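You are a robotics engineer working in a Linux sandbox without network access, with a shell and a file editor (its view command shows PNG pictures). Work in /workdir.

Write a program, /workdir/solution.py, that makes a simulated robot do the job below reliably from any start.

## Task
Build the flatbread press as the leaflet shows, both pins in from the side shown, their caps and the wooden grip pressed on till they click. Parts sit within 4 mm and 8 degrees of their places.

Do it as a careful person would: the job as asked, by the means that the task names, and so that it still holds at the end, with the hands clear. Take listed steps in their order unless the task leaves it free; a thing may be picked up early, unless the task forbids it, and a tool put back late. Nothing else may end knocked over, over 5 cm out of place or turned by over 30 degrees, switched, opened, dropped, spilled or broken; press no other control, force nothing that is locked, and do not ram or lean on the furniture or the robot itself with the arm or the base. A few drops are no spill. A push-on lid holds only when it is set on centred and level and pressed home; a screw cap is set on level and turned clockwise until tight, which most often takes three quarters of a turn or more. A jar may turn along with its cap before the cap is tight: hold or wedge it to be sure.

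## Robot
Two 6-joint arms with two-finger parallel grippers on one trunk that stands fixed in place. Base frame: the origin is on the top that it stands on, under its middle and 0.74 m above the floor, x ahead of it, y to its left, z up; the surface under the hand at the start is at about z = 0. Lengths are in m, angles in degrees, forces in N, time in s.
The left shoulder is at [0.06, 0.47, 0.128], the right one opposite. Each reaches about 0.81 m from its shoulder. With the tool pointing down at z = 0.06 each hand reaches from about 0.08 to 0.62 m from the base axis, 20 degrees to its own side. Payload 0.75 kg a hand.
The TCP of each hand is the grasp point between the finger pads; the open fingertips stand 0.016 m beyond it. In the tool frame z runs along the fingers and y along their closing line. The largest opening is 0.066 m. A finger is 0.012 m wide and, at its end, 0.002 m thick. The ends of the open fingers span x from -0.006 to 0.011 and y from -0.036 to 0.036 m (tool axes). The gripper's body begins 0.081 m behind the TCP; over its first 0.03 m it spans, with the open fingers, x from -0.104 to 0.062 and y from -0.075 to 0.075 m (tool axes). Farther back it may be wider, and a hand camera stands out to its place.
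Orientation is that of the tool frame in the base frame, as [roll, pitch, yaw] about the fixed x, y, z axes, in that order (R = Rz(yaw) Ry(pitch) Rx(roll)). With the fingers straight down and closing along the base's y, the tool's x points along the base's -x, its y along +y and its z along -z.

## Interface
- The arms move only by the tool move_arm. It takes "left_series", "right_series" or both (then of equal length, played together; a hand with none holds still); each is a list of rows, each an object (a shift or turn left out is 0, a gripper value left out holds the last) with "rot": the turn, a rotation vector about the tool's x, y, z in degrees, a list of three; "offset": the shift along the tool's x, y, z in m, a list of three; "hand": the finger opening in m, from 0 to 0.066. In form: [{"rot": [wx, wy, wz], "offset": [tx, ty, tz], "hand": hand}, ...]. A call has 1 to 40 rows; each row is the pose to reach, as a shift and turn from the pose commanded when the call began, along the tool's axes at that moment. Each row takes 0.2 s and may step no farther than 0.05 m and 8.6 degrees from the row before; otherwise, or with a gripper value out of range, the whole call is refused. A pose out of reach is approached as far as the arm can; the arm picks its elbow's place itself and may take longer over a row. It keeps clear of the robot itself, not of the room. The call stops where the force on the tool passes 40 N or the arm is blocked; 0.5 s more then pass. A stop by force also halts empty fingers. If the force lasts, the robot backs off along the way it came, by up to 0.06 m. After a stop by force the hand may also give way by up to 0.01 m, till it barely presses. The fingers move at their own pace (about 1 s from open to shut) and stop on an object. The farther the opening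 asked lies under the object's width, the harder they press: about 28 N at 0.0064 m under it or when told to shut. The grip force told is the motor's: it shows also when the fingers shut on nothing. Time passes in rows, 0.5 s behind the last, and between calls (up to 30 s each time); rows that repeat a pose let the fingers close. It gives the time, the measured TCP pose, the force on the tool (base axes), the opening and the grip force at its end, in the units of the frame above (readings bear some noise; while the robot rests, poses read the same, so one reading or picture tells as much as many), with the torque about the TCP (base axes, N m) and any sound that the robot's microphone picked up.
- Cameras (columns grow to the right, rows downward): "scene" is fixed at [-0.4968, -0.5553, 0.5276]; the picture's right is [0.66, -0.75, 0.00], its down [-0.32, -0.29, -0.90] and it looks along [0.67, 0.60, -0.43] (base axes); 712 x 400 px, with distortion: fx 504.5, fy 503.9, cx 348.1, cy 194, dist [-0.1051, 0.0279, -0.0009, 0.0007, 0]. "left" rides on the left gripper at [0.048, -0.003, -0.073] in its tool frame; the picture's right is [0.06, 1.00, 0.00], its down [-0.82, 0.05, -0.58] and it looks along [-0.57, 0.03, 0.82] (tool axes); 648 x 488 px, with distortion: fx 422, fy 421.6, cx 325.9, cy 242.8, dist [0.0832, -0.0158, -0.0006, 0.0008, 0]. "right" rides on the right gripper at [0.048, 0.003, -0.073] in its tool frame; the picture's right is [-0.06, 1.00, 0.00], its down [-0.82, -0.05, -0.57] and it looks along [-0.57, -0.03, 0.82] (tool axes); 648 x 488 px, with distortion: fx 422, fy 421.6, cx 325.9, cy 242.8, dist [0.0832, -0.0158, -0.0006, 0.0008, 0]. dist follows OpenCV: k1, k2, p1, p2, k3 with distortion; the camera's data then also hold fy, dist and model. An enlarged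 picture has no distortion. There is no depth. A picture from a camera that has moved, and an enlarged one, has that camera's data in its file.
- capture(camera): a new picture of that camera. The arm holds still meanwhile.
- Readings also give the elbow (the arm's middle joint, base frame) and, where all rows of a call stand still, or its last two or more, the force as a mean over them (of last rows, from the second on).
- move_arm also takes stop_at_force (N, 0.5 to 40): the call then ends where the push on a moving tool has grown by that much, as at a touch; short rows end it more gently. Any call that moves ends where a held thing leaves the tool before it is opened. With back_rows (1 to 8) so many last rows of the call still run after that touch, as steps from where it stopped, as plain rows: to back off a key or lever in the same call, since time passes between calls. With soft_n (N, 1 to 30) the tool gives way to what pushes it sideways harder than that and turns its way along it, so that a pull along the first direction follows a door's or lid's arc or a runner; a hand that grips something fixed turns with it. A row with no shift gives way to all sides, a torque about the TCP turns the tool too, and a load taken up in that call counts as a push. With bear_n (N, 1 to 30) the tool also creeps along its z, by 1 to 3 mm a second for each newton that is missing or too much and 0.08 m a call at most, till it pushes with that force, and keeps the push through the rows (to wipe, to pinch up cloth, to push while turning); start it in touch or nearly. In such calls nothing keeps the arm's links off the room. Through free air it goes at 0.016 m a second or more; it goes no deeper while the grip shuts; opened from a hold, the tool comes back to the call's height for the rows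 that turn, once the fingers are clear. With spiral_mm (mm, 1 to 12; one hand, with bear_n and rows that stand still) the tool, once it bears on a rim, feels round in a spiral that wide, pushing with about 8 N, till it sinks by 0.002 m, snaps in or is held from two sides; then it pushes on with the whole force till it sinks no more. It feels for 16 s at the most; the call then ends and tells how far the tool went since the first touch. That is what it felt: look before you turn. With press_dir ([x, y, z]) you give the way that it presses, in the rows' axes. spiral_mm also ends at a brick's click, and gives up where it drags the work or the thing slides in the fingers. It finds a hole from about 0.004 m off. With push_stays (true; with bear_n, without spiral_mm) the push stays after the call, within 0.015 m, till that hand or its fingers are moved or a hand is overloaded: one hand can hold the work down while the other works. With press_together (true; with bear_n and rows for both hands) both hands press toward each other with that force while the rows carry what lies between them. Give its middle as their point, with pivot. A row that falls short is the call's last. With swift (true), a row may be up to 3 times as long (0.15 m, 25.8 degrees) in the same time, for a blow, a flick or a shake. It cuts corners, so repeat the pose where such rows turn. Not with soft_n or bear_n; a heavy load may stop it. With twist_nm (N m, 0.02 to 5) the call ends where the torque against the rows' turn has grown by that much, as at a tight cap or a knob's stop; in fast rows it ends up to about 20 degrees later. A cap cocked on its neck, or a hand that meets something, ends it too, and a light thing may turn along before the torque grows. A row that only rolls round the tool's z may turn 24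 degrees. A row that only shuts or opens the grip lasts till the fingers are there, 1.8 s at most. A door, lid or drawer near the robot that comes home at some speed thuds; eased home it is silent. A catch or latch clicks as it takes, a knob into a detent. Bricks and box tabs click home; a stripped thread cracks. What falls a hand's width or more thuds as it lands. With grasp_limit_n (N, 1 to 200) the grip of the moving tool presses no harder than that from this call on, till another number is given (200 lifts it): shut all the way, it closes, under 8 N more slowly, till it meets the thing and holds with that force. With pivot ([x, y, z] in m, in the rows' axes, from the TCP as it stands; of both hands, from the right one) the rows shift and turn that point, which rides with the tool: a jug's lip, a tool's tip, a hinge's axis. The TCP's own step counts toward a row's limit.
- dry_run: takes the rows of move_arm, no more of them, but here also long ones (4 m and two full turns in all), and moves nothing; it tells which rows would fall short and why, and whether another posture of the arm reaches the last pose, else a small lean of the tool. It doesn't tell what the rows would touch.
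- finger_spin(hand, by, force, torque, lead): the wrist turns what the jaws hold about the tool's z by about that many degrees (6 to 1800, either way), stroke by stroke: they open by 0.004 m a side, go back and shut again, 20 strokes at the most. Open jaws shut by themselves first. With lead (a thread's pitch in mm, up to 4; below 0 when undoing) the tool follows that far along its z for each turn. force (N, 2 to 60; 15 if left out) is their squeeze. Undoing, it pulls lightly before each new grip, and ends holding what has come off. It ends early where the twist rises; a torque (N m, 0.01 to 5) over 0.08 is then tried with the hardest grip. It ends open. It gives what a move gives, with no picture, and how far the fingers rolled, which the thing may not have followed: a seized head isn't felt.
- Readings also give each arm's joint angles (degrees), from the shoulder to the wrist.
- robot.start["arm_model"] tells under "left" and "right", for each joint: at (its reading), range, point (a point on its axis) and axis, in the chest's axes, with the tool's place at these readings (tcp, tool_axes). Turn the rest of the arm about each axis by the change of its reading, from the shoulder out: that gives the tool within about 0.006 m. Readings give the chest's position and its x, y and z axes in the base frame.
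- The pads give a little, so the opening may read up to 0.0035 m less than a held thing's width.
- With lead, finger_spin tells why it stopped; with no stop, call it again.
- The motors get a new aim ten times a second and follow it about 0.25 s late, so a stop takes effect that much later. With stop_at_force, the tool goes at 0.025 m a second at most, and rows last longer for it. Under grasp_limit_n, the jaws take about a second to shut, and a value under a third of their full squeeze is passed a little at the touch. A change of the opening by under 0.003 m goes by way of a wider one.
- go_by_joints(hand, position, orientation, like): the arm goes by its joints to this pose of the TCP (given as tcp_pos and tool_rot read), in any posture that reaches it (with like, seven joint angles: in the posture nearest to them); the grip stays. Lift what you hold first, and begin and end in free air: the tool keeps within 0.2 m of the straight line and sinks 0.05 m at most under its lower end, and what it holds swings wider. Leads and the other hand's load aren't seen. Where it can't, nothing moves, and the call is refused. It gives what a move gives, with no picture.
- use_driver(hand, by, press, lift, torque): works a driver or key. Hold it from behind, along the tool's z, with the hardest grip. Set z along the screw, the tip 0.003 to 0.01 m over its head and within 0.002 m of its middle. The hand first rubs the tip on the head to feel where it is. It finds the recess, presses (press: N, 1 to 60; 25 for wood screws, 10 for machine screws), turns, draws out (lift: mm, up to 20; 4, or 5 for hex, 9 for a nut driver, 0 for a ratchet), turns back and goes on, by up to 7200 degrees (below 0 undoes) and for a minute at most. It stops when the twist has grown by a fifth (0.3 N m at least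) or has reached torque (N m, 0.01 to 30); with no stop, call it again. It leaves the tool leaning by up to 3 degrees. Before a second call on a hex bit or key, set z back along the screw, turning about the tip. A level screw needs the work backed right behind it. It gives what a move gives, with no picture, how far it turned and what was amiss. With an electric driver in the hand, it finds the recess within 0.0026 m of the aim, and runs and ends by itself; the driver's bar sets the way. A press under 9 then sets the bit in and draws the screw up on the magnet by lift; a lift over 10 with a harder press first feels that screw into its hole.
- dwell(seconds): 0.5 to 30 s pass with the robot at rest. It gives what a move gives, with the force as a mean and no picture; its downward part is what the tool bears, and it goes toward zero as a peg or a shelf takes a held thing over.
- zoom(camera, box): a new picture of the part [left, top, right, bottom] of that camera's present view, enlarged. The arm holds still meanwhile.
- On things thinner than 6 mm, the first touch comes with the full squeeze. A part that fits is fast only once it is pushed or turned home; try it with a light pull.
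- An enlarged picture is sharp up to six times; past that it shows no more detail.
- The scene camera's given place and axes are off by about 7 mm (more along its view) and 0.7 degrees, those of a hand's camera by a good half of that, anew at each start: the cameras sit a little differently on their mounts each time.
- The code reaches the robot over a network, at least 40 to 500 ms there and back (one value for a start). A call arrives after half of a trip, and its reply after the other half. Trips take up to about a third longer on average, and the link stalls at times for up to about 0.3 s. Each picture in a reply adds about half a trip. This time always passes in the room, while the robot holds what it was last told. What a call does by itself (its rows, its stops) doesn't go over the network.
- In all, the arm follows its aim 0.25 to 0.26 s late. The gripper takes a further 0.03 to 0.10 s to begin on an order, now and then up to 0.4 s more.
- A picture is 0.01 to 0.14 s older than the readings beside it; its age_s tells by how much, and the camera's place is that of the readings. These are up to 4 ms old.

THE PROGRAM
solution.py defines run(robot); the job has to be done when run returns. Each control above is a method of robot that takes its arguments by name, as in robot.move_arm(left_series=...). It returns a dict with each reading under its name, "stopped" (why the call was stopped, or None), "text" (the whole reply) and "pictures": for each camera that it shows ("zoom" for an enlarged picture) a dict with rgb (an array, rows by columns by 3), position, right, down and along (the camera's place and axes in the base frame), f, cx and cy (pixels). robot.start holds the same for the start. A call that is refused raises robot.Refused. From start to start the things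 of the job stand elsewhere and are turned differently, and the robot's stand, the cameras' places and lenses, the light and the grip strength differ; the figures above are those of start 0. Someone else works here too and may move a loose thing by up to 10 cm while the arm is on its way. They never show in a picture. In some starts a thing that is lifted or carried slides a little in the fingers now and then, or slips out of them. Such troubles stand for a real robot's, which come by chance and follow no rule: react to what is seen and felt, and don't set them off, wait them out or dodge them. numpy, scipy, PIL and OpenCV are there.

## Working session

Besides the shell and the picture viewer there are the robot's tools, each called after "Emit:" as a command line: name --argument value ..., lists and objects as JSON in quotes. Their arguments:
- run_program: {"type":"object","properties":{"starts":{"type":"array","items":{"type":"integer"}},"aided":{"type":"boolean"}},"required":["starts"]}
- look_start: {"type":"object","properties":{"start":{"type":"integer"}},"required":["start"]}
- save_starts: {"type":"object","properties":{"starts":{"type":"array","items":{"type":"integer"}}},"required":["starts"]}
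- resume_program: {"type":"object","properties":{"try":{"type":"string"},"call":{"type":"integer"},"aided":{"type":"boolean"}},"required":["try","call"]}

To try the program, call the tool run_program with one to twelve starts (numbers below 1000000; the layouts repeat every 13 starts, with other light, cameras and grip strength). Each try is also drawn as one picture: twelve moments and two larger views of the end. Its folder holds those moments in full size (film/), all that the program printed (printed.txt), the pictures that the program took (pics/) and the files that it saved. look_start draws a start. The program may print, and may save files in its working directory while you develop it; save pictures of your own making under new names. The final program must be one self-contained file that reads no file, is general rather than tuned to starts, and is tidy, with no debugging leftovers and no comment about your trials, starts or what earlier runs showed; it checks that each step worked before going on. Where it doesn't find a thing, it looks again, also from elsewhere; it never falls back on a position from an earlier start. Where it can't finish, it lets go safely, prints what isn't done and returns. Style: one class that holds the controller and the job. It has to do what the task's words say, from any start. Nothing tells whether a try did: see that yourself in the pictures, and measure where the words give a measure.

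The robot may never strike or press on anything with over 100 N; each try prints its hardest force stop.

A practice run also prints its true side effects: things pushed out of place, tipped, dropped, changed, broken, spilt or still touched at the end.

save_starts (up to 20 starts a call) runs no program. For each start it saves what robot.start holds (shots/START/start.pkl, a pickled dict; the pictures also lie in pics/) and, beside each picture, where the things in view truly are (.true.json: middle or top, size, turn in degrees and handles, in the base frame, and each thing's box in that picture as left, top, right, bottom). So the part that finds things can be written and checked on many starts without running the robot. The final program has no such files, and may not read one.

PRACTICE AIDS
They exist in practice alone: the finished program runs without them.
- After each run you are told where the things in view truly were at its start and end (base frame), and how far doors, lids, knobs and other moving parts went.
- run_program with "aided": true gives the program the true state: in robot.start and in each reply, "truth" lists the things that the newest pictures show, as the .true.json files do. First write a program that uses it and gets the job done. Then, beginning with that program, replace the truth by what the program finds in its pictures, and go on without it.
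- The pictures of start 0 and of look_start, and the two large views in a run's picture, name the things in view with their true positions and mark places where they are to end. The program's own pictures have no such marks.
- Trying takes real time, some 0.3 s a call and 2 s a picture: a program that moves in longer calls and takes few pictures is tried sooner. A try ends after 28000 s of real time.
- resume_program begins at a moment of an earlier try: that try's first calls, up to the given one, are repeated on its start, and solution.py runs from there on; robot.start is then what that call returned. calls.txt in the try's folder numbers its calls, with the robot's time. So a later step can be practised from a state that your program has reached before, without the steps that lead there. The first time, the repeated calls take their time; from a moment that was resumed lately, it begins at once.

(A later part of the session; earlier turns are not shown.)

View /tmp/m1.png

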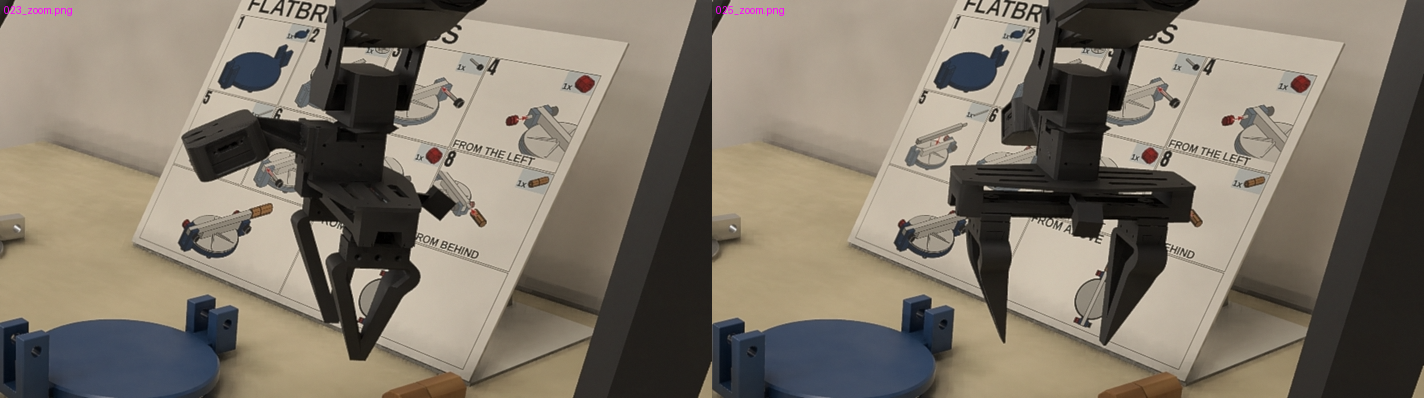

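View /tmp/m.png

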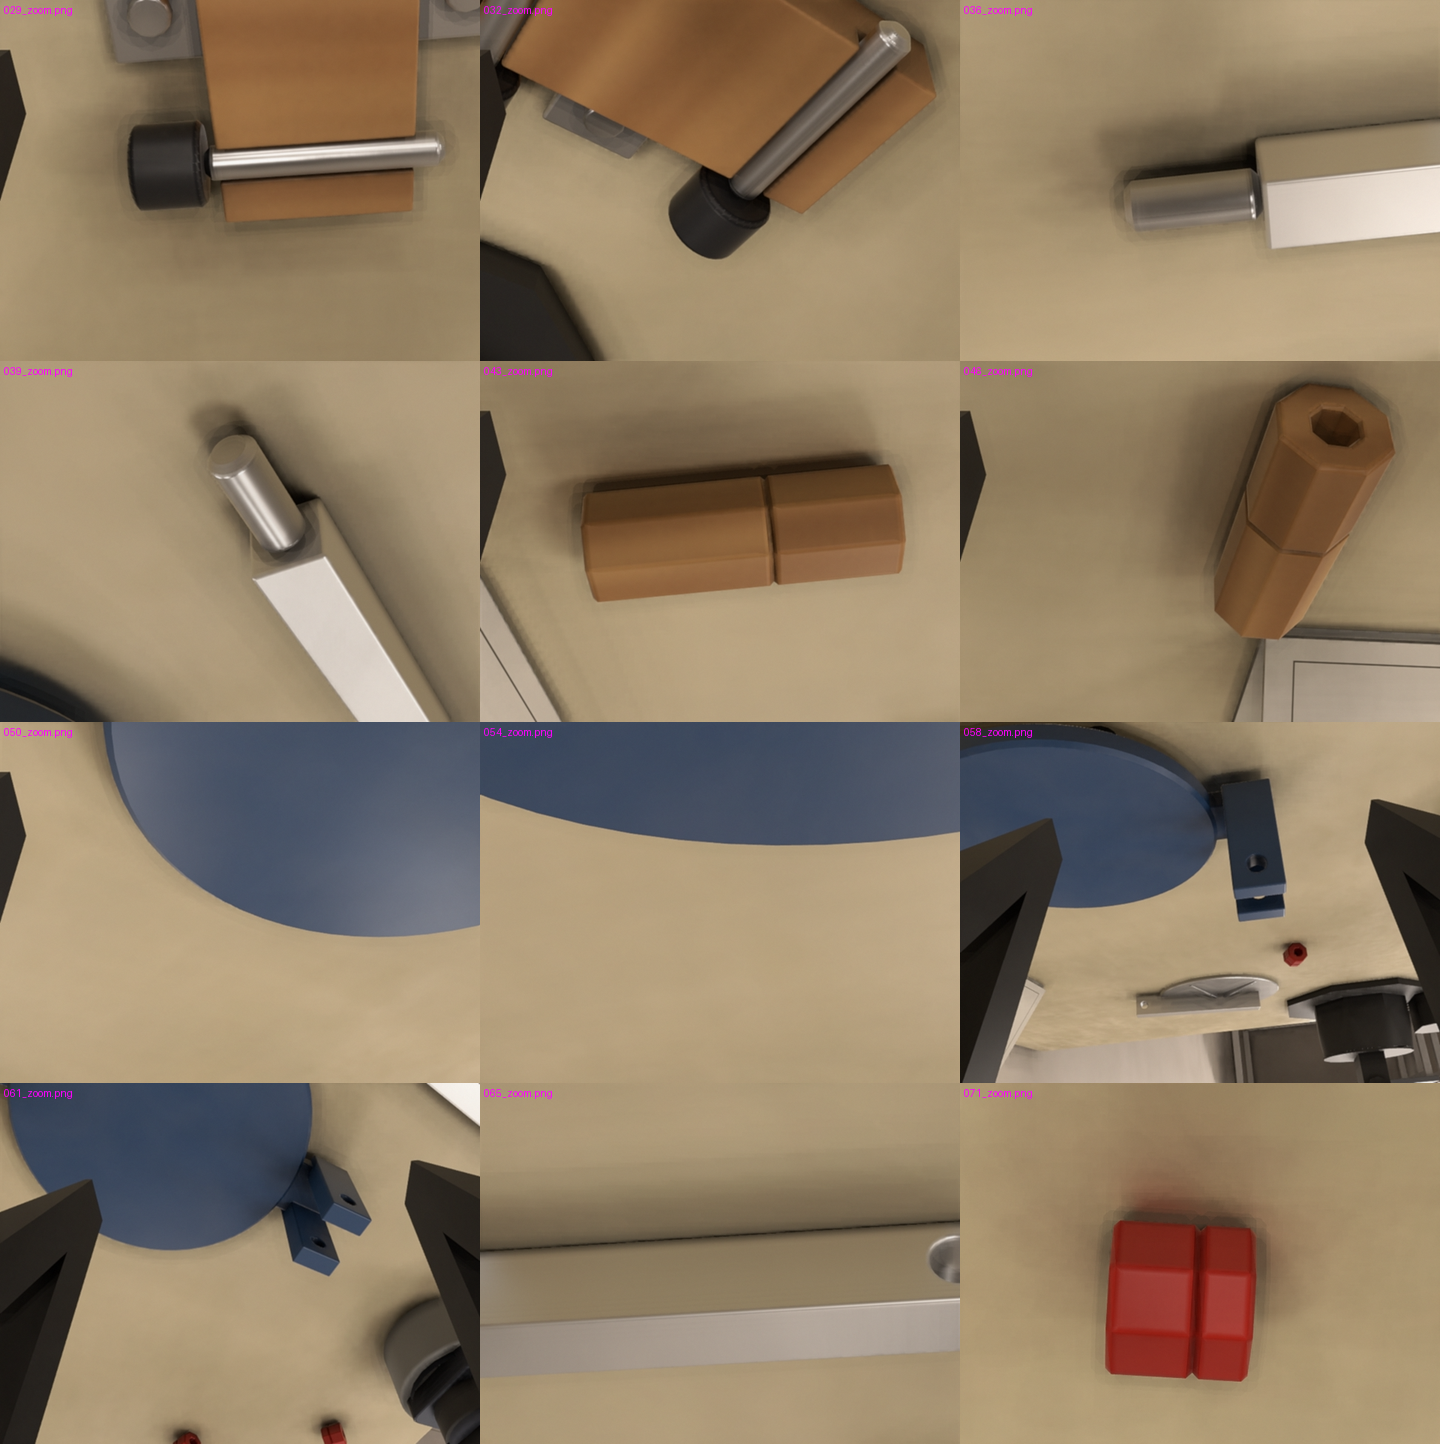

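```bash
cd /workdir; cat > dev/p1_geom.py <<'EOF'
from types import SimpleNamespace as Bag

import cv2
import numpy as np
from scipy.spatial import ConvexHull
from scipy.spatial.transform import Rotation

MM = 0.001
DEG = np.pi / 180


# ---------------------------------------------------------------- poses

def pose(position=(0, 0, 0), rotation=np.eye(3)):
    T = np.eye(4)
    T[:3, :3], T[:3, 3] = rotation, position
    return T


def shift(x=0.0, y=0.0, z=0.0):
    return pose((x, y, z))


def turn(axis, degrees):
    return pose(rotation=Rotation.from_euler(axis, degrees, degrees=True).as_matrix())


def on_table(x, y, yaw, z=0.0):
    return shift(x, y, z) @ turn("z", yaw)


def inv(T):
    return pose(-T[:3, :3].T @ T[:3, 3], T[:3, :3].T)


def apply(T, points):
    return np.asarray(points, float) @ T[:3, :3].T + T[:3, 3]


def from_twist(v):
    return pose(v[:3], cv2.Rodrigues(np.array(v[3:], float))[0])


def to_twist(T):
    return np.r_[T[:3, 3], Rotation.from_matrix(T[:3, :3]).as_rotvec()]


def adjoint(T):
    R = T[:3, :3]
    return np.block([[R, np.cross(T[:3, 3], R.T).T], [np.zeros((3, 3)), R]])


def yaw_of(T):
    return np.arctan2(T[1, 0], T[0, 0]) / DEG


def wrap(degrees):
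    return (degrees + 180) % 360 - 180


def unit(v):
    return v / (np.linalg.norm(v, axis=-1, keepdims=True) + 1e-12)


def spread(mm, degrees):
    """Six standard deviations of a pose, from millimetres and degrees."""
    return np.r_[np.ones(3) * mm * MM, np.ones(3) * degrees * DEG]


# ---------------------------------------------------------------- shapes (given in mm)

def solid(points, rounding=0.0, trust=1.0):
    """A convex body: its planes, and its edges with the normals of the faces beside them."""
    points = np.asarray(points, float) * MM
    hull = ConvexHull(points)
    normals, edges = hull.equations[:, :3], {}
    for i, (corners, neighbours) in enumerate(zip(hull.simplices, hull.neighbors)):
        for k, j in enumerate(neighbours):
            if i < j and normals[i] @ normals[j] < 0.99999:
                a, b = sorted(np.delete(corners, k))
                edges[a, b] = np.r_[points[a], points[b], normals[i], normals[j]]
    first = np.unique(hull.equations.round(5) + 0.0, axis=0, return_index=True)[1]
    return Bag(points=points, planes=hull.equations[first], rounding=rounding * MM, trust=trust,
               edges=np.array([edges[k] for k in sorted(edges)]))


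def block(xs, ys, zs, rounding=0.5, trust=1.0):
    return solid([(x, y, z) for x in xs for y in ys for z in zs], rounding, trust)


def lathe(profile, sides, axis="x", rounding=0.0, trust=1.0):
    """A round or polygonal body from (place along the axis, radius) pairs."""
    angles = (np.arange(sides) + 0.5) * 2 * np.pi / sides
    points = np.array([(h, r * np.cos(a), r * np.sin(a)) for h, r in profile for a in angles])
    return solid(points if axis == "x" else points[:, [1, 2, 0]], rounding, trust)


def rim(centre, normal, radius, sides=24):
    """The mouth of a hole, as edges that lie in a flat face."""
    normal = np.array(normal, float)
    angles = (np.arange(sides + 1) + 0.5)[:, None] * 2 * np.pi / sides
    ring = (centre + radius * (np.cos(angles) * np.cross(normal, (0, 0, 1)) + np.sin(angles) * (0, 0, 1))) * MM
    return Bag(edges=np.c_[ring[:-1], ring[1:], np.tile(normal, (sides, 2))], rounding=0.0, trust=0.6, planes=None)


def shape(*pieces, spacing=0.97):
    """Joins solids and rims into one shape with points strewn along all its edges."""
    rows = []
    for k, piece in enumerate(pieces):
        for a, b, n1, n2 in piece.edges.reshape(-1, 4, 3):
            count = int(np.linalg.norm(b - a) / (spacing * MM)) + 1
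            along = (np.arange(count)[:, None] + 0.5) / count
            rest = np.r_[unit(b - a), n1, n2, piece.rounding, piece.trust, k, piece.planes is None]
            rows.append(np.c_[a + along * (b - a), np.tile(rest, (count, 1))])
    rows = np.vstack(rows)
    n1, n2 = rows[:, 6:9], rows[:, 9:12]
    bend = (n1 * n2).sum(1)
    solids = [(k, piece) for k, piece in enumerate(pieces) if piece.planes is not None]
    return Bag(core=rows[:, :3] - rows[:, 12:13] * (n1 + n2) / (1 + bend[:, None]), tangent=rows[:, 3:6], n1=n1, n2=n2,
               rounding=rows[:, 12], trust=rows[:, 13], owner=rows[:, 14], sharp=(bend < 0.8) | (rows[:, 15] > 0),
               solids=solids, points=np.vstack([piece.points for _, piece in solids]))
EOF
cat > dev/p3_vision.py <<'EOF'


# ---------------------------------------------------------------- pictures

def make_view(picture, rig, rig_pose):
    """A picture with its lens, and its camera's place on the rig (a hand or the room) that carries it."""
    u, _, vt = np.linalg.svd(np.c_[picture["right"], picture["down"], picture["along"]])
    image = cv2.GaussianBlur(picture["rgb"].astype(np.float32), (0, 0), 0.8)
    return Bag(rig=rig, mount=inv(rig_pose) @ pose(picture["position"], u @ vt), image=image, size=image.shape[1::-1],
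               focal=np.array([picture["f"], picture.get("fy", picture["f"])]),
               centre=np.array([picture["cx"], picture["cy"]]), dist=np.array(picture.get("dist", np.zeros(5)), float))


def project(view, points):
    """Pixels of points given in the camera's frame."""
    flat = np.clip(points[..., :2] / np.maximum(points[..., 2:], 1e-3), -1.3, 1.3)
    x, y = flat[..., 0], flat[..., 1]
    k1, k2, p1, p2, k3 = view.dist
    r2 = x * x + y * y
    gain = 1 + r2 * (k1 + r2 * (k2 + r2 * k3))
    bent = np.stack([x * gain + 2 * p1 * x * y + p2 * (r2 + 2 * x * x),
                     y * gain + 2 * p2 * x * y + p1 * (r2 + 2 * y * y)], -1)
    return bent * view.focal + view.centre


def inside(view, pixels, margin=3):
    return ((pixels > margin) & (pixels < np.array(view.size) - 1 - margin)).all(-1)


def sample(image, pixels):
    pixels = np.asarray(pixels, np.float32)
    return cv2.remap(image, pixels[..., 0], pixels[..., 1], cv2.INTER_LINEAR, borderMode=cv2.BORDER_REPLICATE)


def hidden(form, eye, points, margin=0.0, owner=None):
    """Which of the points (in the shape's frame) lie behind one of its solids."""
    result = np.zeros(len(points), bool)
    for k, piece in form.solids:
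        start = piece.planes[:, :3] @ eye + piece.planes[:, 3] - margin
        slope = (points - eye) @ piece.planes[:, :3].T
        crossing = -start / np.where(np.abs(slope) < 1e-12, 1e-12, slope)
        enter = np.where(slope < 0, crossing, 0).max(1)
        leave = np.where(slope < 0, 1, crossing).min(1)
        result |= (enter < np.minimum(leave, 1)) & (True if owner is None else owner != k)
    return result


def outline(form, view, placed, others=(), most=260):
    """The shape's edge points that the camera sees; poses are in the camera's frame."""
    eye = inv(placed)[:3, 3]
    ray = unit(eye - form.core)
    face1, face2 = (form.n1 * ray).sum(1), (form.n2 * ray).sum(1)
    border = face1 * face2 <= 0
    index = np.flatnonzero(border | (form.sharp & (np.minimum(face1, face2) > 0.12)))
    index = index[inside(view, project(view, apply(placed, form.core[index])))]
    index = index[(np.arange(len(index)) * 0.618034) % 1 < 1.5 * most / max(len(index), 1)]
    middle = unit(form.n1[index] + form.n2[index])
    side = unit(np.cross(form.tangent[index], ray[index]))
    side *= np.where((side * middle).sum(1) < 0, -1, 1)[:, None]
    points = form.core[index] + form.rounding[index, None] * np.where(border[index, None], side, middle)
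    seen = ~hidden(form, eye, points, 0.1 * MM, form.owner[index])
    for other, where, margin in others:
        seen &= ~hidden(other, inv(where)[:3, 3], apply(inv(where) @ placed, points), margin)
    index, points, side = index[seen], points[seen], side[seen]
    pixels = project(view, apply(placed, points))
    normal = unit(project(view, apply(placed, points + 1e-4 * form.tangent[index])) - pixels)[:, ::-1] * (1, -1)
    outward = project(view, apply(placed, points + 1e-4 * side)) - pixels
    normal *= np.where((normal * outward).sum(1) < 0, -1, 1)[:, None]
    return Bag(index=index, points=points, pixels=pixels, normal=normal, border=border[index],
               trust=form.trust[index] * np.where(border[index], 1.0, 0.4))


def find_edges(view, edge, reach):
    """The three best steps of colour across each edge point: their offsets in pixels and their strengths."""
    offsets = np.arange(-reach - 2, reach + 3)
    along = edge.normal[:, ::-1] * (1, -1)
    line = edge.pixels[:, None] + offsets[:, None] * edge.normal[:, None]
    profile = sum(sample(view.image, line + k * along[:, None]) for k in (-3, -1.5, 0, 1.5, 3)) / 5
    step = np.linalg.norm(profile[:, 2:] - profile[:, :-2], axis=2) * inside(view, line[:, 1:-1], 0)
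    before, here, after = step[:, :-2], step[:, 1:-1], step[:, 2:]
    strength = np.where((here >= before) & (here > after), here, 0)
    exact = offsets[2:-2] + 0.5 * (after - before) / np.maximum(2 * here - before - after, 1e-6)
    best = np.argsort(-strength, axis=1)[:, :3]
    strength = np.take_along_axis(strength, best, 1)
    worth = np.clip((strength - 3) / 9, 0, 1) * np.sqrt(strength / np.maximum(strength[:, :1], 1e-6))
    return np.take_along_axis(exact, best, 1), worth


def fit_poses(poses, bodies, views, ties, reaches):
    """Moves the named poses till the bodies' edges lie on those in the pictures.

    bodies: (pose name, shape, margin); a body with a margin only hides others.
    ties: (name, parent name or None, expected pose in the parent, spread).
    reaches: how far to look for an edge in each round, in mm.
    Gives the poses, each body's share of matched edge points, and the covariance.
    """
    poses, column = dict(poses), {name: 6 * k for k, name in enumerate(poses)}
    for reach_mm in reaches:
        groups = []
        for view in views:
            camera = inv(poses[view.rig] @ view.mount)
            for body in bodies:
                name, form, margin = body
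                if margin is not None:
                    continue
                others = [(b[1], camera @ poses[b[0]], b[2] or 0.3 * MM) for b in bodies if b is not body]
                edge = outline(form, view, camera @ poses[name], others)
                if len(edge.points) > 5:
                    scale = view.focal[0] * MM / np.median(apply(camera @ poses[name], edge.points)[:, 2])
                    reach = int(np.clip(reach_mm * scale, 3, 70))
                    groups.append((view, name, edge, scale, reach, *find_edges(view, edge, reach)))
        for narrow in (0.6, 0.4, 0.25, 0.17):
            H, g = np.zeros((6 * len(poses),) * 2), np.zeros(6 * len(poses))
            matched = {name: np.zeros(2) for name, _, margin in bodies if margin is None}
            for view, name, edge, scale, reach, offsets, worth in groups:
                placed = inv(poses[view.rig] @ view.mount) @ poses[name]
                points = apply(placed, edge.points)
                miss = offsets - ((project(view, points) - edge.pixels) * edge.normal).sum(1)[:, None]
                noise = np.hypot(0.4, 0.12 * scale)
                weight = worth / (1 + (miss / max(narrow * reach, 1.5 * noise)) ** 2) ** 2
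                pick = np.arange(len(miss)), weight.argmax(1)
                matched[name] += (edge.trust @ (worth[pick] > 0.15) * 0 + edge.trust @ ((worth[pick] > 0.15) & (np.abs(miss[pick]) < 3 * noise)),
                                  edge.trust.sum())
                weight = weight[pick] * edge.trust * min(1, 60 / len(miss)) / noise ** 2
                pull = np.c_[edge.normal, -(edge.normal * points[:, :2]).sum(1) / points[:, 2]] * view.focal[0] / points[:, 2:]
                J = np.zeros((len(miss), len(g)))
                for key, frame, sign in ((name, placed, 1), (view.rig, inv(view.mount), -1)):
                    local = pull @ frame[:3, :3]
                    J[:, column[key]:column[key] + 6] += sign * np.c_[local, np.cross(apply(inv(frame), points), local)]
                H += J.T @ (J * weight[:, None])
                g += J.T @ (weight * miss[pick])
            for name, parent, expected, sigma in ties:
                relative = inv(poses[parent]) @ poses[name] if parent else poses[name]
                J = np.zeros((6, len(g)))
                J[:, column[name]:column[name] + 6] = np.eye(6)
                if parent:
                    J[:, column[parent]:column[parent] + 6] = -adjoint(inv(relative))
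                error = inv(expected) @ relative
                J[:3] = error[:3, :3] @ J[:3]
                weight = np.linalg.inv(sigma) if np.ndim(sigma) == 2 else np.diag(sigma ** -2.0)
                H += J.T @ weight @ J
                g -= J.T @ weight @ to_twist(error)
            step = np.linalg.solve(H, g)
            poses = {name: T @ from_twist(step[column[name]:column[name] + 6]) for name, T in poses.items()}
    covariance = np.linalg.inv(H)
    return Bag(poses=poses, match={name: hits / max(total, 8) for name, (hits, total) in matched.items()},
               covariance={name: covariance[k:k + 6, k:k + 6] for name, k in column.items()})
EOF
cat > dev/par.py <<'EOF'
import sys,pickle,json
sys.path.insert(0,'/workdir/dev')
exec(open('/workdir/dev/p1_geom.py').read()); exec(open('/workdir/dev/p3_vision.py').read())
def read_pose(r,h): return pose(r[h+'_tcp_pos'],Rotation.from_euler('xyz',r[h+'_tool_rot'],degrees=True).as_matrix())
def draw(view,poses,bodies,up=1):
    im=cv2.resize(np.clip(view.image,0,255).astype(np.uint8),None,fx=up,fy=up,interpolation=cv2.INTER_CUBIC)
    cam=inv(poses[view.rig]@view.mount)
    for body in bodies:
        n,f,m=body
        if m is not None: continue
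        e=outline(f,view,cam@poses[n],[(b[1],cam@poses[b[0]],b[2] or 0.0003) for b in bodies if b is not body],most=500)
        for p,b in zip(e.pixels,e.border):
            cv2.circle(im,tuple(int(round(c*16)) for c in (p+0.5)*up-0.5),12,(0,255,0) if b else (255,0,255),-1,cv2.LINE_AA,4)
    return im
def sheet(ims,cols,path='/tmp/m.png',w=None):
    if w: ims=[cv2.resize(i,(w,int(i.shape[0]*w/i.shape[1])),interpolation=cv2.INTER_AREA) for i in ims]
    h=max(i.shape[0] for i in ims); w=max(i.shape[1] for i in ims)
    W=np.zeros((h*((len(ims)+cols-1)//cols),w*cols,3),np.uint8)
    for k,i in enumerate(ims): W[k//cols*h:k//cols*h+i.shape[0],k%cols*w:k%cols*w+i.shape[1]]=i
    cv2.imwrite(path,W[...,::-1])
def finger(p,s,w):
    pts=[(x,s*(w/2+y),z) for xs,ys,z in (((p['tx0'],p['tx1']),(p['ty0'],p['ty1']),p['tz']),((p['rx0'],p['rx1']),(p['ry0'],p['ry1']),-45)) for x in xs for y in ys]
    return solid(pts)
FING=dict(tx0=-6,tx1=6,ty0=0,ty1=2,tz=16,rx0=-30,rx1=30,ry0=0,ry1=20)
def fingers(p,w): return shape(finger(p,1,w),finger(p,-1,w))
EOF
python3 - <<'EOF'
exec(open('/workdir/dev/par.py').read())
L=pickle.load(open('/workdir/runs/005_start3/log.pkl','rb'))
ims=[]
for n,r in L:
    if n=='move': last=r
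    if n=='fing':
        h=list(r['pictures'])[0]; v=make_view(r['pictures'][h],h,read_pose(last,h))
        print(h,last[h+'_grip_width'],last[h+'_grip_force'],(v.mount[:3,3]*1000).round(1),Rotation.from_matrix(v.mount[:3,:3]).as_rotvec(degrees=True).round(2))
        v.image=255*(v.image/255)**0.6
        if h=='right': ims.append(draw(v,{h:np.eye(4)},[(h,fingers(FING,last[h+'_grip_width']*1000),None)]))
sheet([ims[0],ims[2],ims[3],ims[4]],2)
EOF
```

```text
right 0.0661 0.1 [ 48.3   2.2 -72.9] [-26.76 -28.48  90.25]
left 0.0659 0.1 [ 48.1  -3.4 -72. ] [-28.09 -26.55  83.61]
right 0.045 0.1 [ 48.5   2.2 -73.2] [-26.82 -28.48  90.25]
left 0.0451 0.1 [ 48.2  -3.3 -72.1] [-28.06 -26.58  83.58]
right 0.0252 0.1 [ 48.5   2.4 -72.8] [-26.78 -28.5   90.19]
left 0.025 0.1 [ 48.2  -3.3 -72.1] [-28.03 -26.61  83.57]
right 0.0122 0.1 [ 48.5   2.4 -72.9] [-26.76 -28.42  90.19]
left 0.0122 0.0 [ 48.   -3.4 -72.1] [-28.07 -26.54  83.57]
right 0.0 26.1 [ 48.5   2.4 -72.8] [-26.73 -28.5   90.23]
left 0.0 26.3 [ 47.9  -3.7 -72.3] [-27.98 -26.5   83.59]
```

View /tmp/m.png

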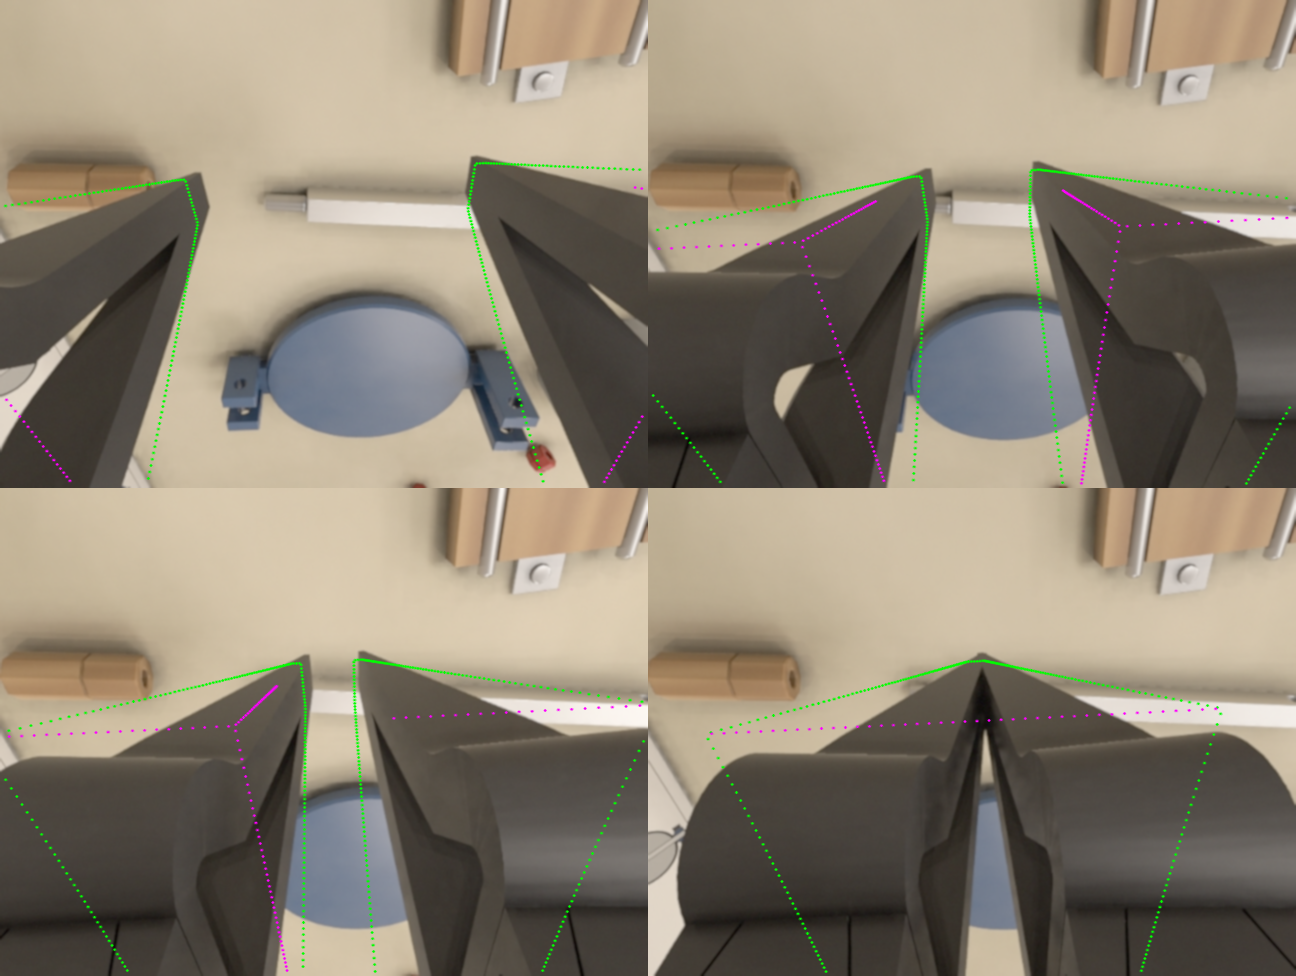

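```bash
cd /workdir; sed -i 's/edge.trust @ (worth\[pick\] > 0.15) \* 0 + //' dev/p3_vision.py; cat > dev/dims.py <<'EOF'
exec(open('/workdir/dev/par.py').read())
def pts_of(form,e,eye):
    i=e.index; ray=unit(eye-form.core[i]); mid=unit(form.n1[i]+form.n2[i]); side=unit(np.cross(form.tangent[i],ray))
    side*=np.where((side*mid).sum(1)<0,-1,1)[:,None]
    return form.core[i]+form.rounding[i,None]*np.where(e.border[:,None],side,mid)
def fit_dims(p,free,items,reaches,psig=3.0,keep=None):
    """item: T (object in rig frame), T0, sigma, obs=[(view, make(p), others)]"""
    p=dict(p); p0=dict(p)
    for reach_mm in reaches:
        cache={}
        def forms(make):
            if make not in cache:
                f=make(p); ds=[]
                for k in free:
                    for h in (1e-4,-1e-4):
                        g=make({**p,k:p[k]+h})
                        if len(g.core)==len(f.core) and np.abs(g.core-f.core).max()<1e-5: ds.append((g,h)); break
                    else: ds.append((f,1))
                cache[make]=f,ds
            return cache[make]
        n=len(free); N=n+6*len(items); G=[]
        for k,it in enumerate(items):
            for v,make,others in it.obs:
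                f,ds=forms(make); placed=inv(v.mount)@it.T; eye=inv(placed)[:3,3]
                e=outline(f,v,placed,others,most=400)
                if len(e.points)<6: continue
                X=apply(placed,e.points); scale=v.focal[0]*MM/np.median(X[:,2]); reach=int(np.clip(reach_mm*scale,3,70))
                off,worth=find_edges(v,e,reach)
                if keep: worth=worth*keep(e)[:,None]
                pull=np.c_[e.normal,-(e.normal*X[:,:2]).sum(1)/X[:,2]]*v.focal[0]/X[:,2:]; loc=pull@placed[:3,:3]
                J=np.zeros((len(X),N)); J[:,n+6*k:n+6*k+6]=np.c_[loc,np.cross(e.points,loc)]
                for j,(g,h) in enumerate(ds): J[:,j]=((pts_of(g,e,eye)-e.points)*loc).sum(1)/h
                G.append((J,off,worth,e,scale,reach))
        x=np.zeros(N)
        for narrow in (0.6,0.4,0.25,0.17):
            H=np.zeros((N,N)); g=np.zeros(N); res=[]
            for J,off,worth,e,scale,reach in G:
                miss=off-(J@x)[:,None]; noise=np.hypot(0.4,0.12*scale)
                w=worth/(1+(miss/max(narrow*reach,1.5*noise))**2)**2; pk=np.arange(len(w)),w.argmax(1)
                W=w[pk]*e.trust*min(1,60/len(w))/noise**2
                H+=J.T@(J*W[:,None]); g+=J.T@(W*miss[pk]); res.append(np.median(np.abs(miss[pk][e.border]))/scale if e.border.any() else 0)
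            H[:n,:n]+=np.eye(n)/psig**2; g[:n]-=(np.array([p[k]-p0[k] for k in free])+x[:n])/psig**2
            for k,it in enumerate(items):
                s=slice(n+6*k,n+6*k+6); H[s,s]+=np.diag(it.sigma**-2.); g[s]-=(to_twist(inv(it.T0)@it.T)+x[s])/it.sigma**2
            x+=np.linalg.solve(H,g)
        for j,k in enumerate(free): p[k]+=x[j]
        for k,it in enumerate(items): it.T=it.T@from_twist(x[n+6*k:n+6*k+6])
    sd=np.sqrt(np.diag(np.linalg.inv(H)))
    print(' '.join(f'{k}={p[k]:.2f}({sd[j]:.2f})' for j,k in enumerate(free))); print('res mm',np.round(res,2))
    return p
EOF
cat > dev/f_fing.py <<'EOF'
exec(open('/workdir/dev/dims.py').read())
def finger(p,s,w):
    pts=[(x,s*(w/2+y),z) for xs,ys,z in (((p['tx0'],p['tx1']),(p['ty0'],p['ty1']),p['tz']),((p['rx0'],p['rx1']),(p['ry0'],p['ry1']),-20)) for x in xs for y in ys]
    return solid(pts)
FING=dict(tx0=-6,tx1=6,ty0=0,ty1=2,tz=16,rx0=-20,rx1=20,ry0=3.5,ry1=11)
import functools
@functools.lru_cache(None)
def mk(w): return lambda p: fingers(p,w)
items=[]
L=pickle.load(open('/workdir/runs/005_start3/log.pkl','rb'))
obs={'left':[],'right':[]}
for n,r in L:
    if n=='move': last=r
    if n=='fing':
        h=list(r['pictures'])[0]; v=make_view(r['pictures'][h],h,read_pose(last,h))
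        if last[h+'_grip_width']>0.005: obs[h].append((v,mk(round(last[h+'_grip_width']*1000)),()))
for h in obs: items.append(Bag(T=np.eye(4),T0=np.eye(4),sigma=spread(2.3,0.25),obs=obs[h]))
for n in range(13):
    s=pickle.load(open(f'/workdir/shots/{n}/start.pkl','rb'))
    for h in obs:
        items.append(Bag(T=np.eye(4),T0=np.eye(4),sigma=spread(2.3,0.25),obs=[(make_view(s['pictures'][h],h,read_pose(s,h)),mk(66),())]))
keep=lambda e:e.border*(e.points[:,2]>-0.012)
for it in items:
    r=fit_poses({'left':np.eye(4),'right':np.eye(4),'f':np.eye(4)},[('f',fingers(FING,66),None)],[it.obs[0][0]],[('left',None,np.eye(4),spread(.01,.01)),('right',None,np.eye(4),spread(.01,.01)),('f',None,np.eye(4),spread(2.3,.05))],[8,5,3])
    it.T=r.poses['f']
p=fit_dims(FING,['tx0','ty0','ty1','rx0','rx1','ry0','ry1'],items,[5,4,3,2,1,1,1],keep=keep)
tw=np.array([to_twist(it.T) for it in items]); tw[:,:3]*=1000; tw[:,3:]/=DEG
print(tw.mean(0).round(2),tw.std(0).round(2)); print(tw.round(1)[:10])
ims=[]
for it,k in ((items[1],0),(items[1],2),(items[0],1),(items[8],0)):
    v,m,_=it.obs[k]; v.image=255*(v.image/255)**0.6
    ims.append(draw(v,{v.rig:np.eye(4),'f':it.T},[('f',m(p),None)]))
sheet(ims,2)
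EOF
python3 dev/f_fing.py
```

```text
tx0=-3.92(0.08) ty0=-0.17(0.05) ty1=1.68(0.16) rx0=-17.33(0.30) rx1=13.06(0.16) ry0=3.65(0.12) ry1=17.90(0.51)
res mm [0.04 0.06 0.04 0.09 0.13 0.11 0.1  0.16 0.05 0.03 0.02 0.05 0.16 0.03
 0.04 0.04 0.31 0.03 0.05 0.05 0.01 0.04 0.04 0.02 0.05 0.02 0.06 0.03
 0.21 0.03 0.03 0.04 0.16 0.04]
[ 1.09  0.59  2.64 -0.04  0.    0.08] [3.9  2.28 4.97 0.16 0.09 0.35]
[[-3.5  3.4  7.7 -0.1  0.2  0.1]
 [-1.4  1.4  6.8  0.   0.1  0. ]
 [-4.2  0.   5.9 -0.2  0.   0.4]
 [ 0.4  4.5 -1.2  0.1 -0.  -0.4]
 [-0.9  4.4  5.2  0.1 -0.  -0.2]
 [-2.6 -1.8  5.6 -0.  -0.1 -0.1]
 [ 6.5 -4.8 -8.8 -0.3  0.1  1. ]
 [ 3.9 -1.2 -4.5 -0.  -0.  -0.2]
 [-3.4  3.3  7.8 -0.1  0.1  0.2]
 [-3.   1.1  6.7 -0.   0.1 -0.1]]
```

View /tmp/m.png

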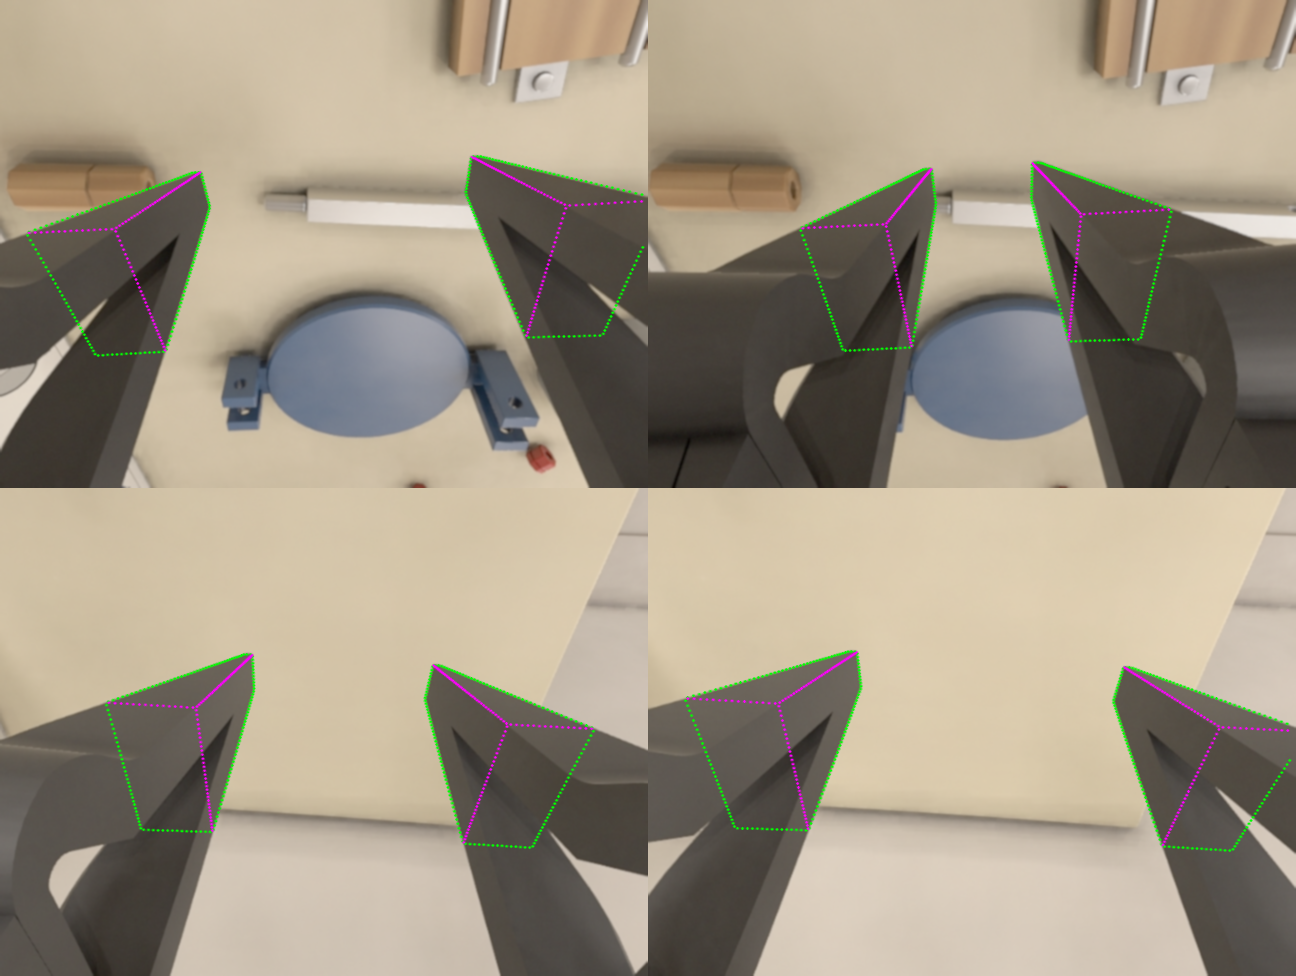

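```bash
cd /workdir; cat >> dev/p3_vision.py <<'EOF'


def edge_maps(view, shrink):
    """For eight directions, how clearly an edge runs near each pixel of the shrunk picture."""
    small = cv2.resize(view.image, None, fx=1 / shrink, fy=1 / shrink, interpolation=cv2.INTER_AREA)
    gx, gy = (cv2.Sobel(small, cv2.CV_32F, *order, scale=0.25) for order in ((1, 0), (0, 1)))
    maps = []
    for angle in np.arange(8) * np.pi / 8:
        across = np.linalg.norm(gx * np.cos(angle) + gy * np.sin(angle), axis=2)
        along = np.linalg.norm(gy * np.cos(angle) - gx * np.sin(angle), axis=2)
        clear = np.clip((across - 1.5 * along - 2) / 16, 0, 1).astype(np.float32)
        maps.append(cv2.GaussianBlur(cv2.dilate(clear, np.ones((3, 3))), (0, 0), 1.0))
    return np.array(maps)


def best_slide(maps, shrink, edge, radius):
    """The shift in pixels, up to the radius, that lays an outline best on the picture's edges, and its score."""
    r = int(radius / shrink) + 1
    padded = np.pad(maps, ((0, 0), (r, r + 1), (r, r + 1)))
    total = np.zeros((2 * r + 1, 2 * r + 1), np.float32)
    directions = np.round(np.arctan2(edge.normal[:, 1], edge.normal[:, 0]) * 8 / np.pi).astype(int) % 8
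    for k, (u, v), trust in zip(directions, (edge.pixels / shrink).astype(int), edge.trust):
        total += trust * padded[k, v:v + 2 * r + 1, u:u + 2 * r + 1]
    v, u = np.unravel_index(total.argmax(), total.shape)
    return np.array([u - r, v - r]) * shrink, total.max() / max(edge.trust.sum(), 8)
EOF
cat >> dev/dims.py <<'EOF'
def finger2(s,w):
    tip=[(x,s*(w/2+y),16) for x in (-3.9,6) for y in (-0.2,1.7)]
    root=[(x,s*(w/2+y),-45) for x in (-26.6,18) for y in (6.3,29)]
    return solid(tip+root)
def fing_form(w): return shape(finger2(1,w),finger2(-1,w),spacing=50)
CAL={'left':shift(-3.5*MM,3.4*MM,7.7*MM),'right':shift(-1.4*MM,1.4*MM,6.8*MM)}
def groups(run):
    out=[]
    for n,r in pickle.load(open(f'/workdir/runs/{run}/log.pkl','rb')):
        if n=='move': last=r
        if n=='cap':
            h=list(r['pictures'])[0]; out.append(Bag(h=h,T=read_pose(last,h),q=last[h+'_joint angles'],views=[]))
        if n in('cap','zoom'):
            v=make_view(list(r['pictures'].values())[0],h,out[-1].T); v.mount=inv(CAL[h])@v.mount; out[-1].views.append(v)
    return out
def item(g,make,p,W,use=(0,1),rad=25):
    T=inv(g.T)@W; f=make(p); FF=fing_form(66)
    v=g.views[use[0]]; cam=inv(v.mount); oth=[(FF,cam,0.001)]
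    e=outline(f,v,cam@T,oth); z=np.median(apply(cam@T,e.points)[:,2]); sc=v.focal[0]*MM/z; sh=max(1,sc*0.8)
    d,s=best_slide(edge_maps(v,sh),sh,e,rad*sc)
    c=pose(rotation=cv2.Rodrigues(np.array([-d[1],d[0],0.])/v.focal[0])[0])
    T=v.mount@c@cam@T
    vs=[g.views[i] for i in use]
    T=fit_poses({g.h:np.eye(4),'f':T},[('f',f,None),(g.h,FF,0.001)],vs,[(g.h,None,np.eye(4),spread(.01,.01)),('f',None,T,spread(8,3))],[6,4,3]).poses['f']
    return Bag(T=T,T0=T,sigma=spread(10,4),obs=[(v,make,[(FF,inv(v.mount),0.001)]) for v in vs],g=g,W=W)
def show(items,p,cols=3,w=480,path='/tmp/m.png'):
    ims=[]
    for it in items:
        v,m,_=it.obs[-1]; ims.append(draw(v,{v.rig:np.eye(4),'f':it.T},[('f',m(p),None),(v.rig,fing_form(66),0.001)]))
    sheet(ims,cols,path,w)
G4=groups('004_start3'); G5=groups('005_start3')
EOF
cat > dev/f_base.py <<'EOF'
exec(open('/workdir/dev/dims.py').read())
def base(p):
    ps=[lathe([(p['d0'],80-p['c0']),(p['d0']+p['c0'],80),(p['d1']-p['c1'],80),(p['d1'],80-p['c1'])],96,'z')]
    for s,top,hz in ((1,p['lt'],p['lh']),(-1,p['ht'],p['hh'])):
        for y in (1,-1):
            ps.append(block((s*p['x0'],s*p['x1']),(y*p['y0'],y*p['y1']),(p['z0'],top),p['r']))
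            for yy,n in ((p['y1'],1),(p['y0'],-1)): ps.append(rim(np.array([s*p['hx'],y*yy,hz]),(0,y*n,0),p['hr']))
        ps.append(block((s*70,s*p['x1']),(-p['by'],p['by']),(p['b0'],p['b1']),0.5,0.3))
    return shape(*ps)
P=dict(d0=6,d1=20,c0=2,c1=2,lt=48,lh=36,ht=66,hh=54,x0=84.5,x1=108.5,y0=9,y1=19,z0=6,hx=96.5,hr=4.7,r=0.5,by=18,b0=6.5,b1=18)
W0=on_table(0.191,-0.023,-6); W1=on_table(0.264,-0.084,-3)
items=[item(G4[i],base,P,W0) for i in (4,5,10)]+[item(G4[6],base,P,W0,(0,))]+[item(G5[i],base,P,W1) for i in (8,9,15)]+[item(G5[16],base,P,W1,(0,))]
p=fit_dims(P,[k for k in P if k not in('c0','r','b0','ht')],items,[5,4,3,3,2,2,1,1,1])
show(items,p,3,520)
pickle.dump([(it.g.h,it.g.q,it.g.T,it.W@inv(it.T)) for it in items],open('/tmp/base_err.pkl','wb'))
for it in items:
    Tt=it.W@inv(it.T); print(it.g.h,it.g.q,((Tt[:3,3]-it.g.T[:3,3])*1000).round(1),(to_twist(inv(it.g.T)@Tt)[3:]/DEG).round(1))
EOF
time python3 dev/f_base.py
```

```text
d0=4.39(0.15) d1=18.11(0.11) c1=0.01(0.04) lt=45.24(0.18) lh=36.00(3.00) hh=54.00(3.00) x0=85.08(0.06) x1=108.71(0.07) y0=9.00(0.08) y1=19.83(0.07) z0=7.96(0.17) hx=96.50(3.00) hr=4.70(3.00) by=15.78(0.40) b1=17.55(0.33)
res mm [0.34 0.21 0.16 0.15 0.18 0.14 0.27 0.26 0.15 0.16 0.05 0.39 0.11 0.74]
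right [68.5, -17.2, 0.0, 114.9, 1.3, 73.3, -10.6] [-3.9 -7.9  2. ] [-1.6  1.3  2.5]
right [50.4, -0.5, 0.0, 123.0, 30.3, 35.3, -56.1] [ 2.1 -4.8 -4.3] [-1.5 -1.3  1.6]
left [77.2, -3.7, 0.0, 128.7, 18.8, 28.2, -34.2] [0.5 2.7 1.8] [ 0.8 -1.3 -1.2]
right [71.7, -39.4, 0.0, 128.1, -0.1, 91.7, -12.6] [-1.4 -9.3  4.7] [-2.5  1.1  1.2]
right [57.2, -27.5, 0.0, 143.1, 21.5, 38.2, -40.2] [ 1.4 -5.6 -0.4] [-1.9  0.5  2.4]
right [60.6, 5.5, 0.0, 88.3, 0.0, 86.6, -58.5] [ 3.3 -8.9  1.7] [-2.3 -1.5  1.3]
left [50.6, -11.9, 0.0, 130.7, 30.0, 43.9, -64.8] [1.  2.4 3.7] [-0.1 -1.2 -1.5]
left [66.6, 7.2, 0.0, 105.6, 20.5, 59.3, -71.8] [  1.2 -14.6  -7.5] [ 2.8 -6.1 -2. ]
real	0m8.742s
user	0m9.951s
sys	0m0.274s
```

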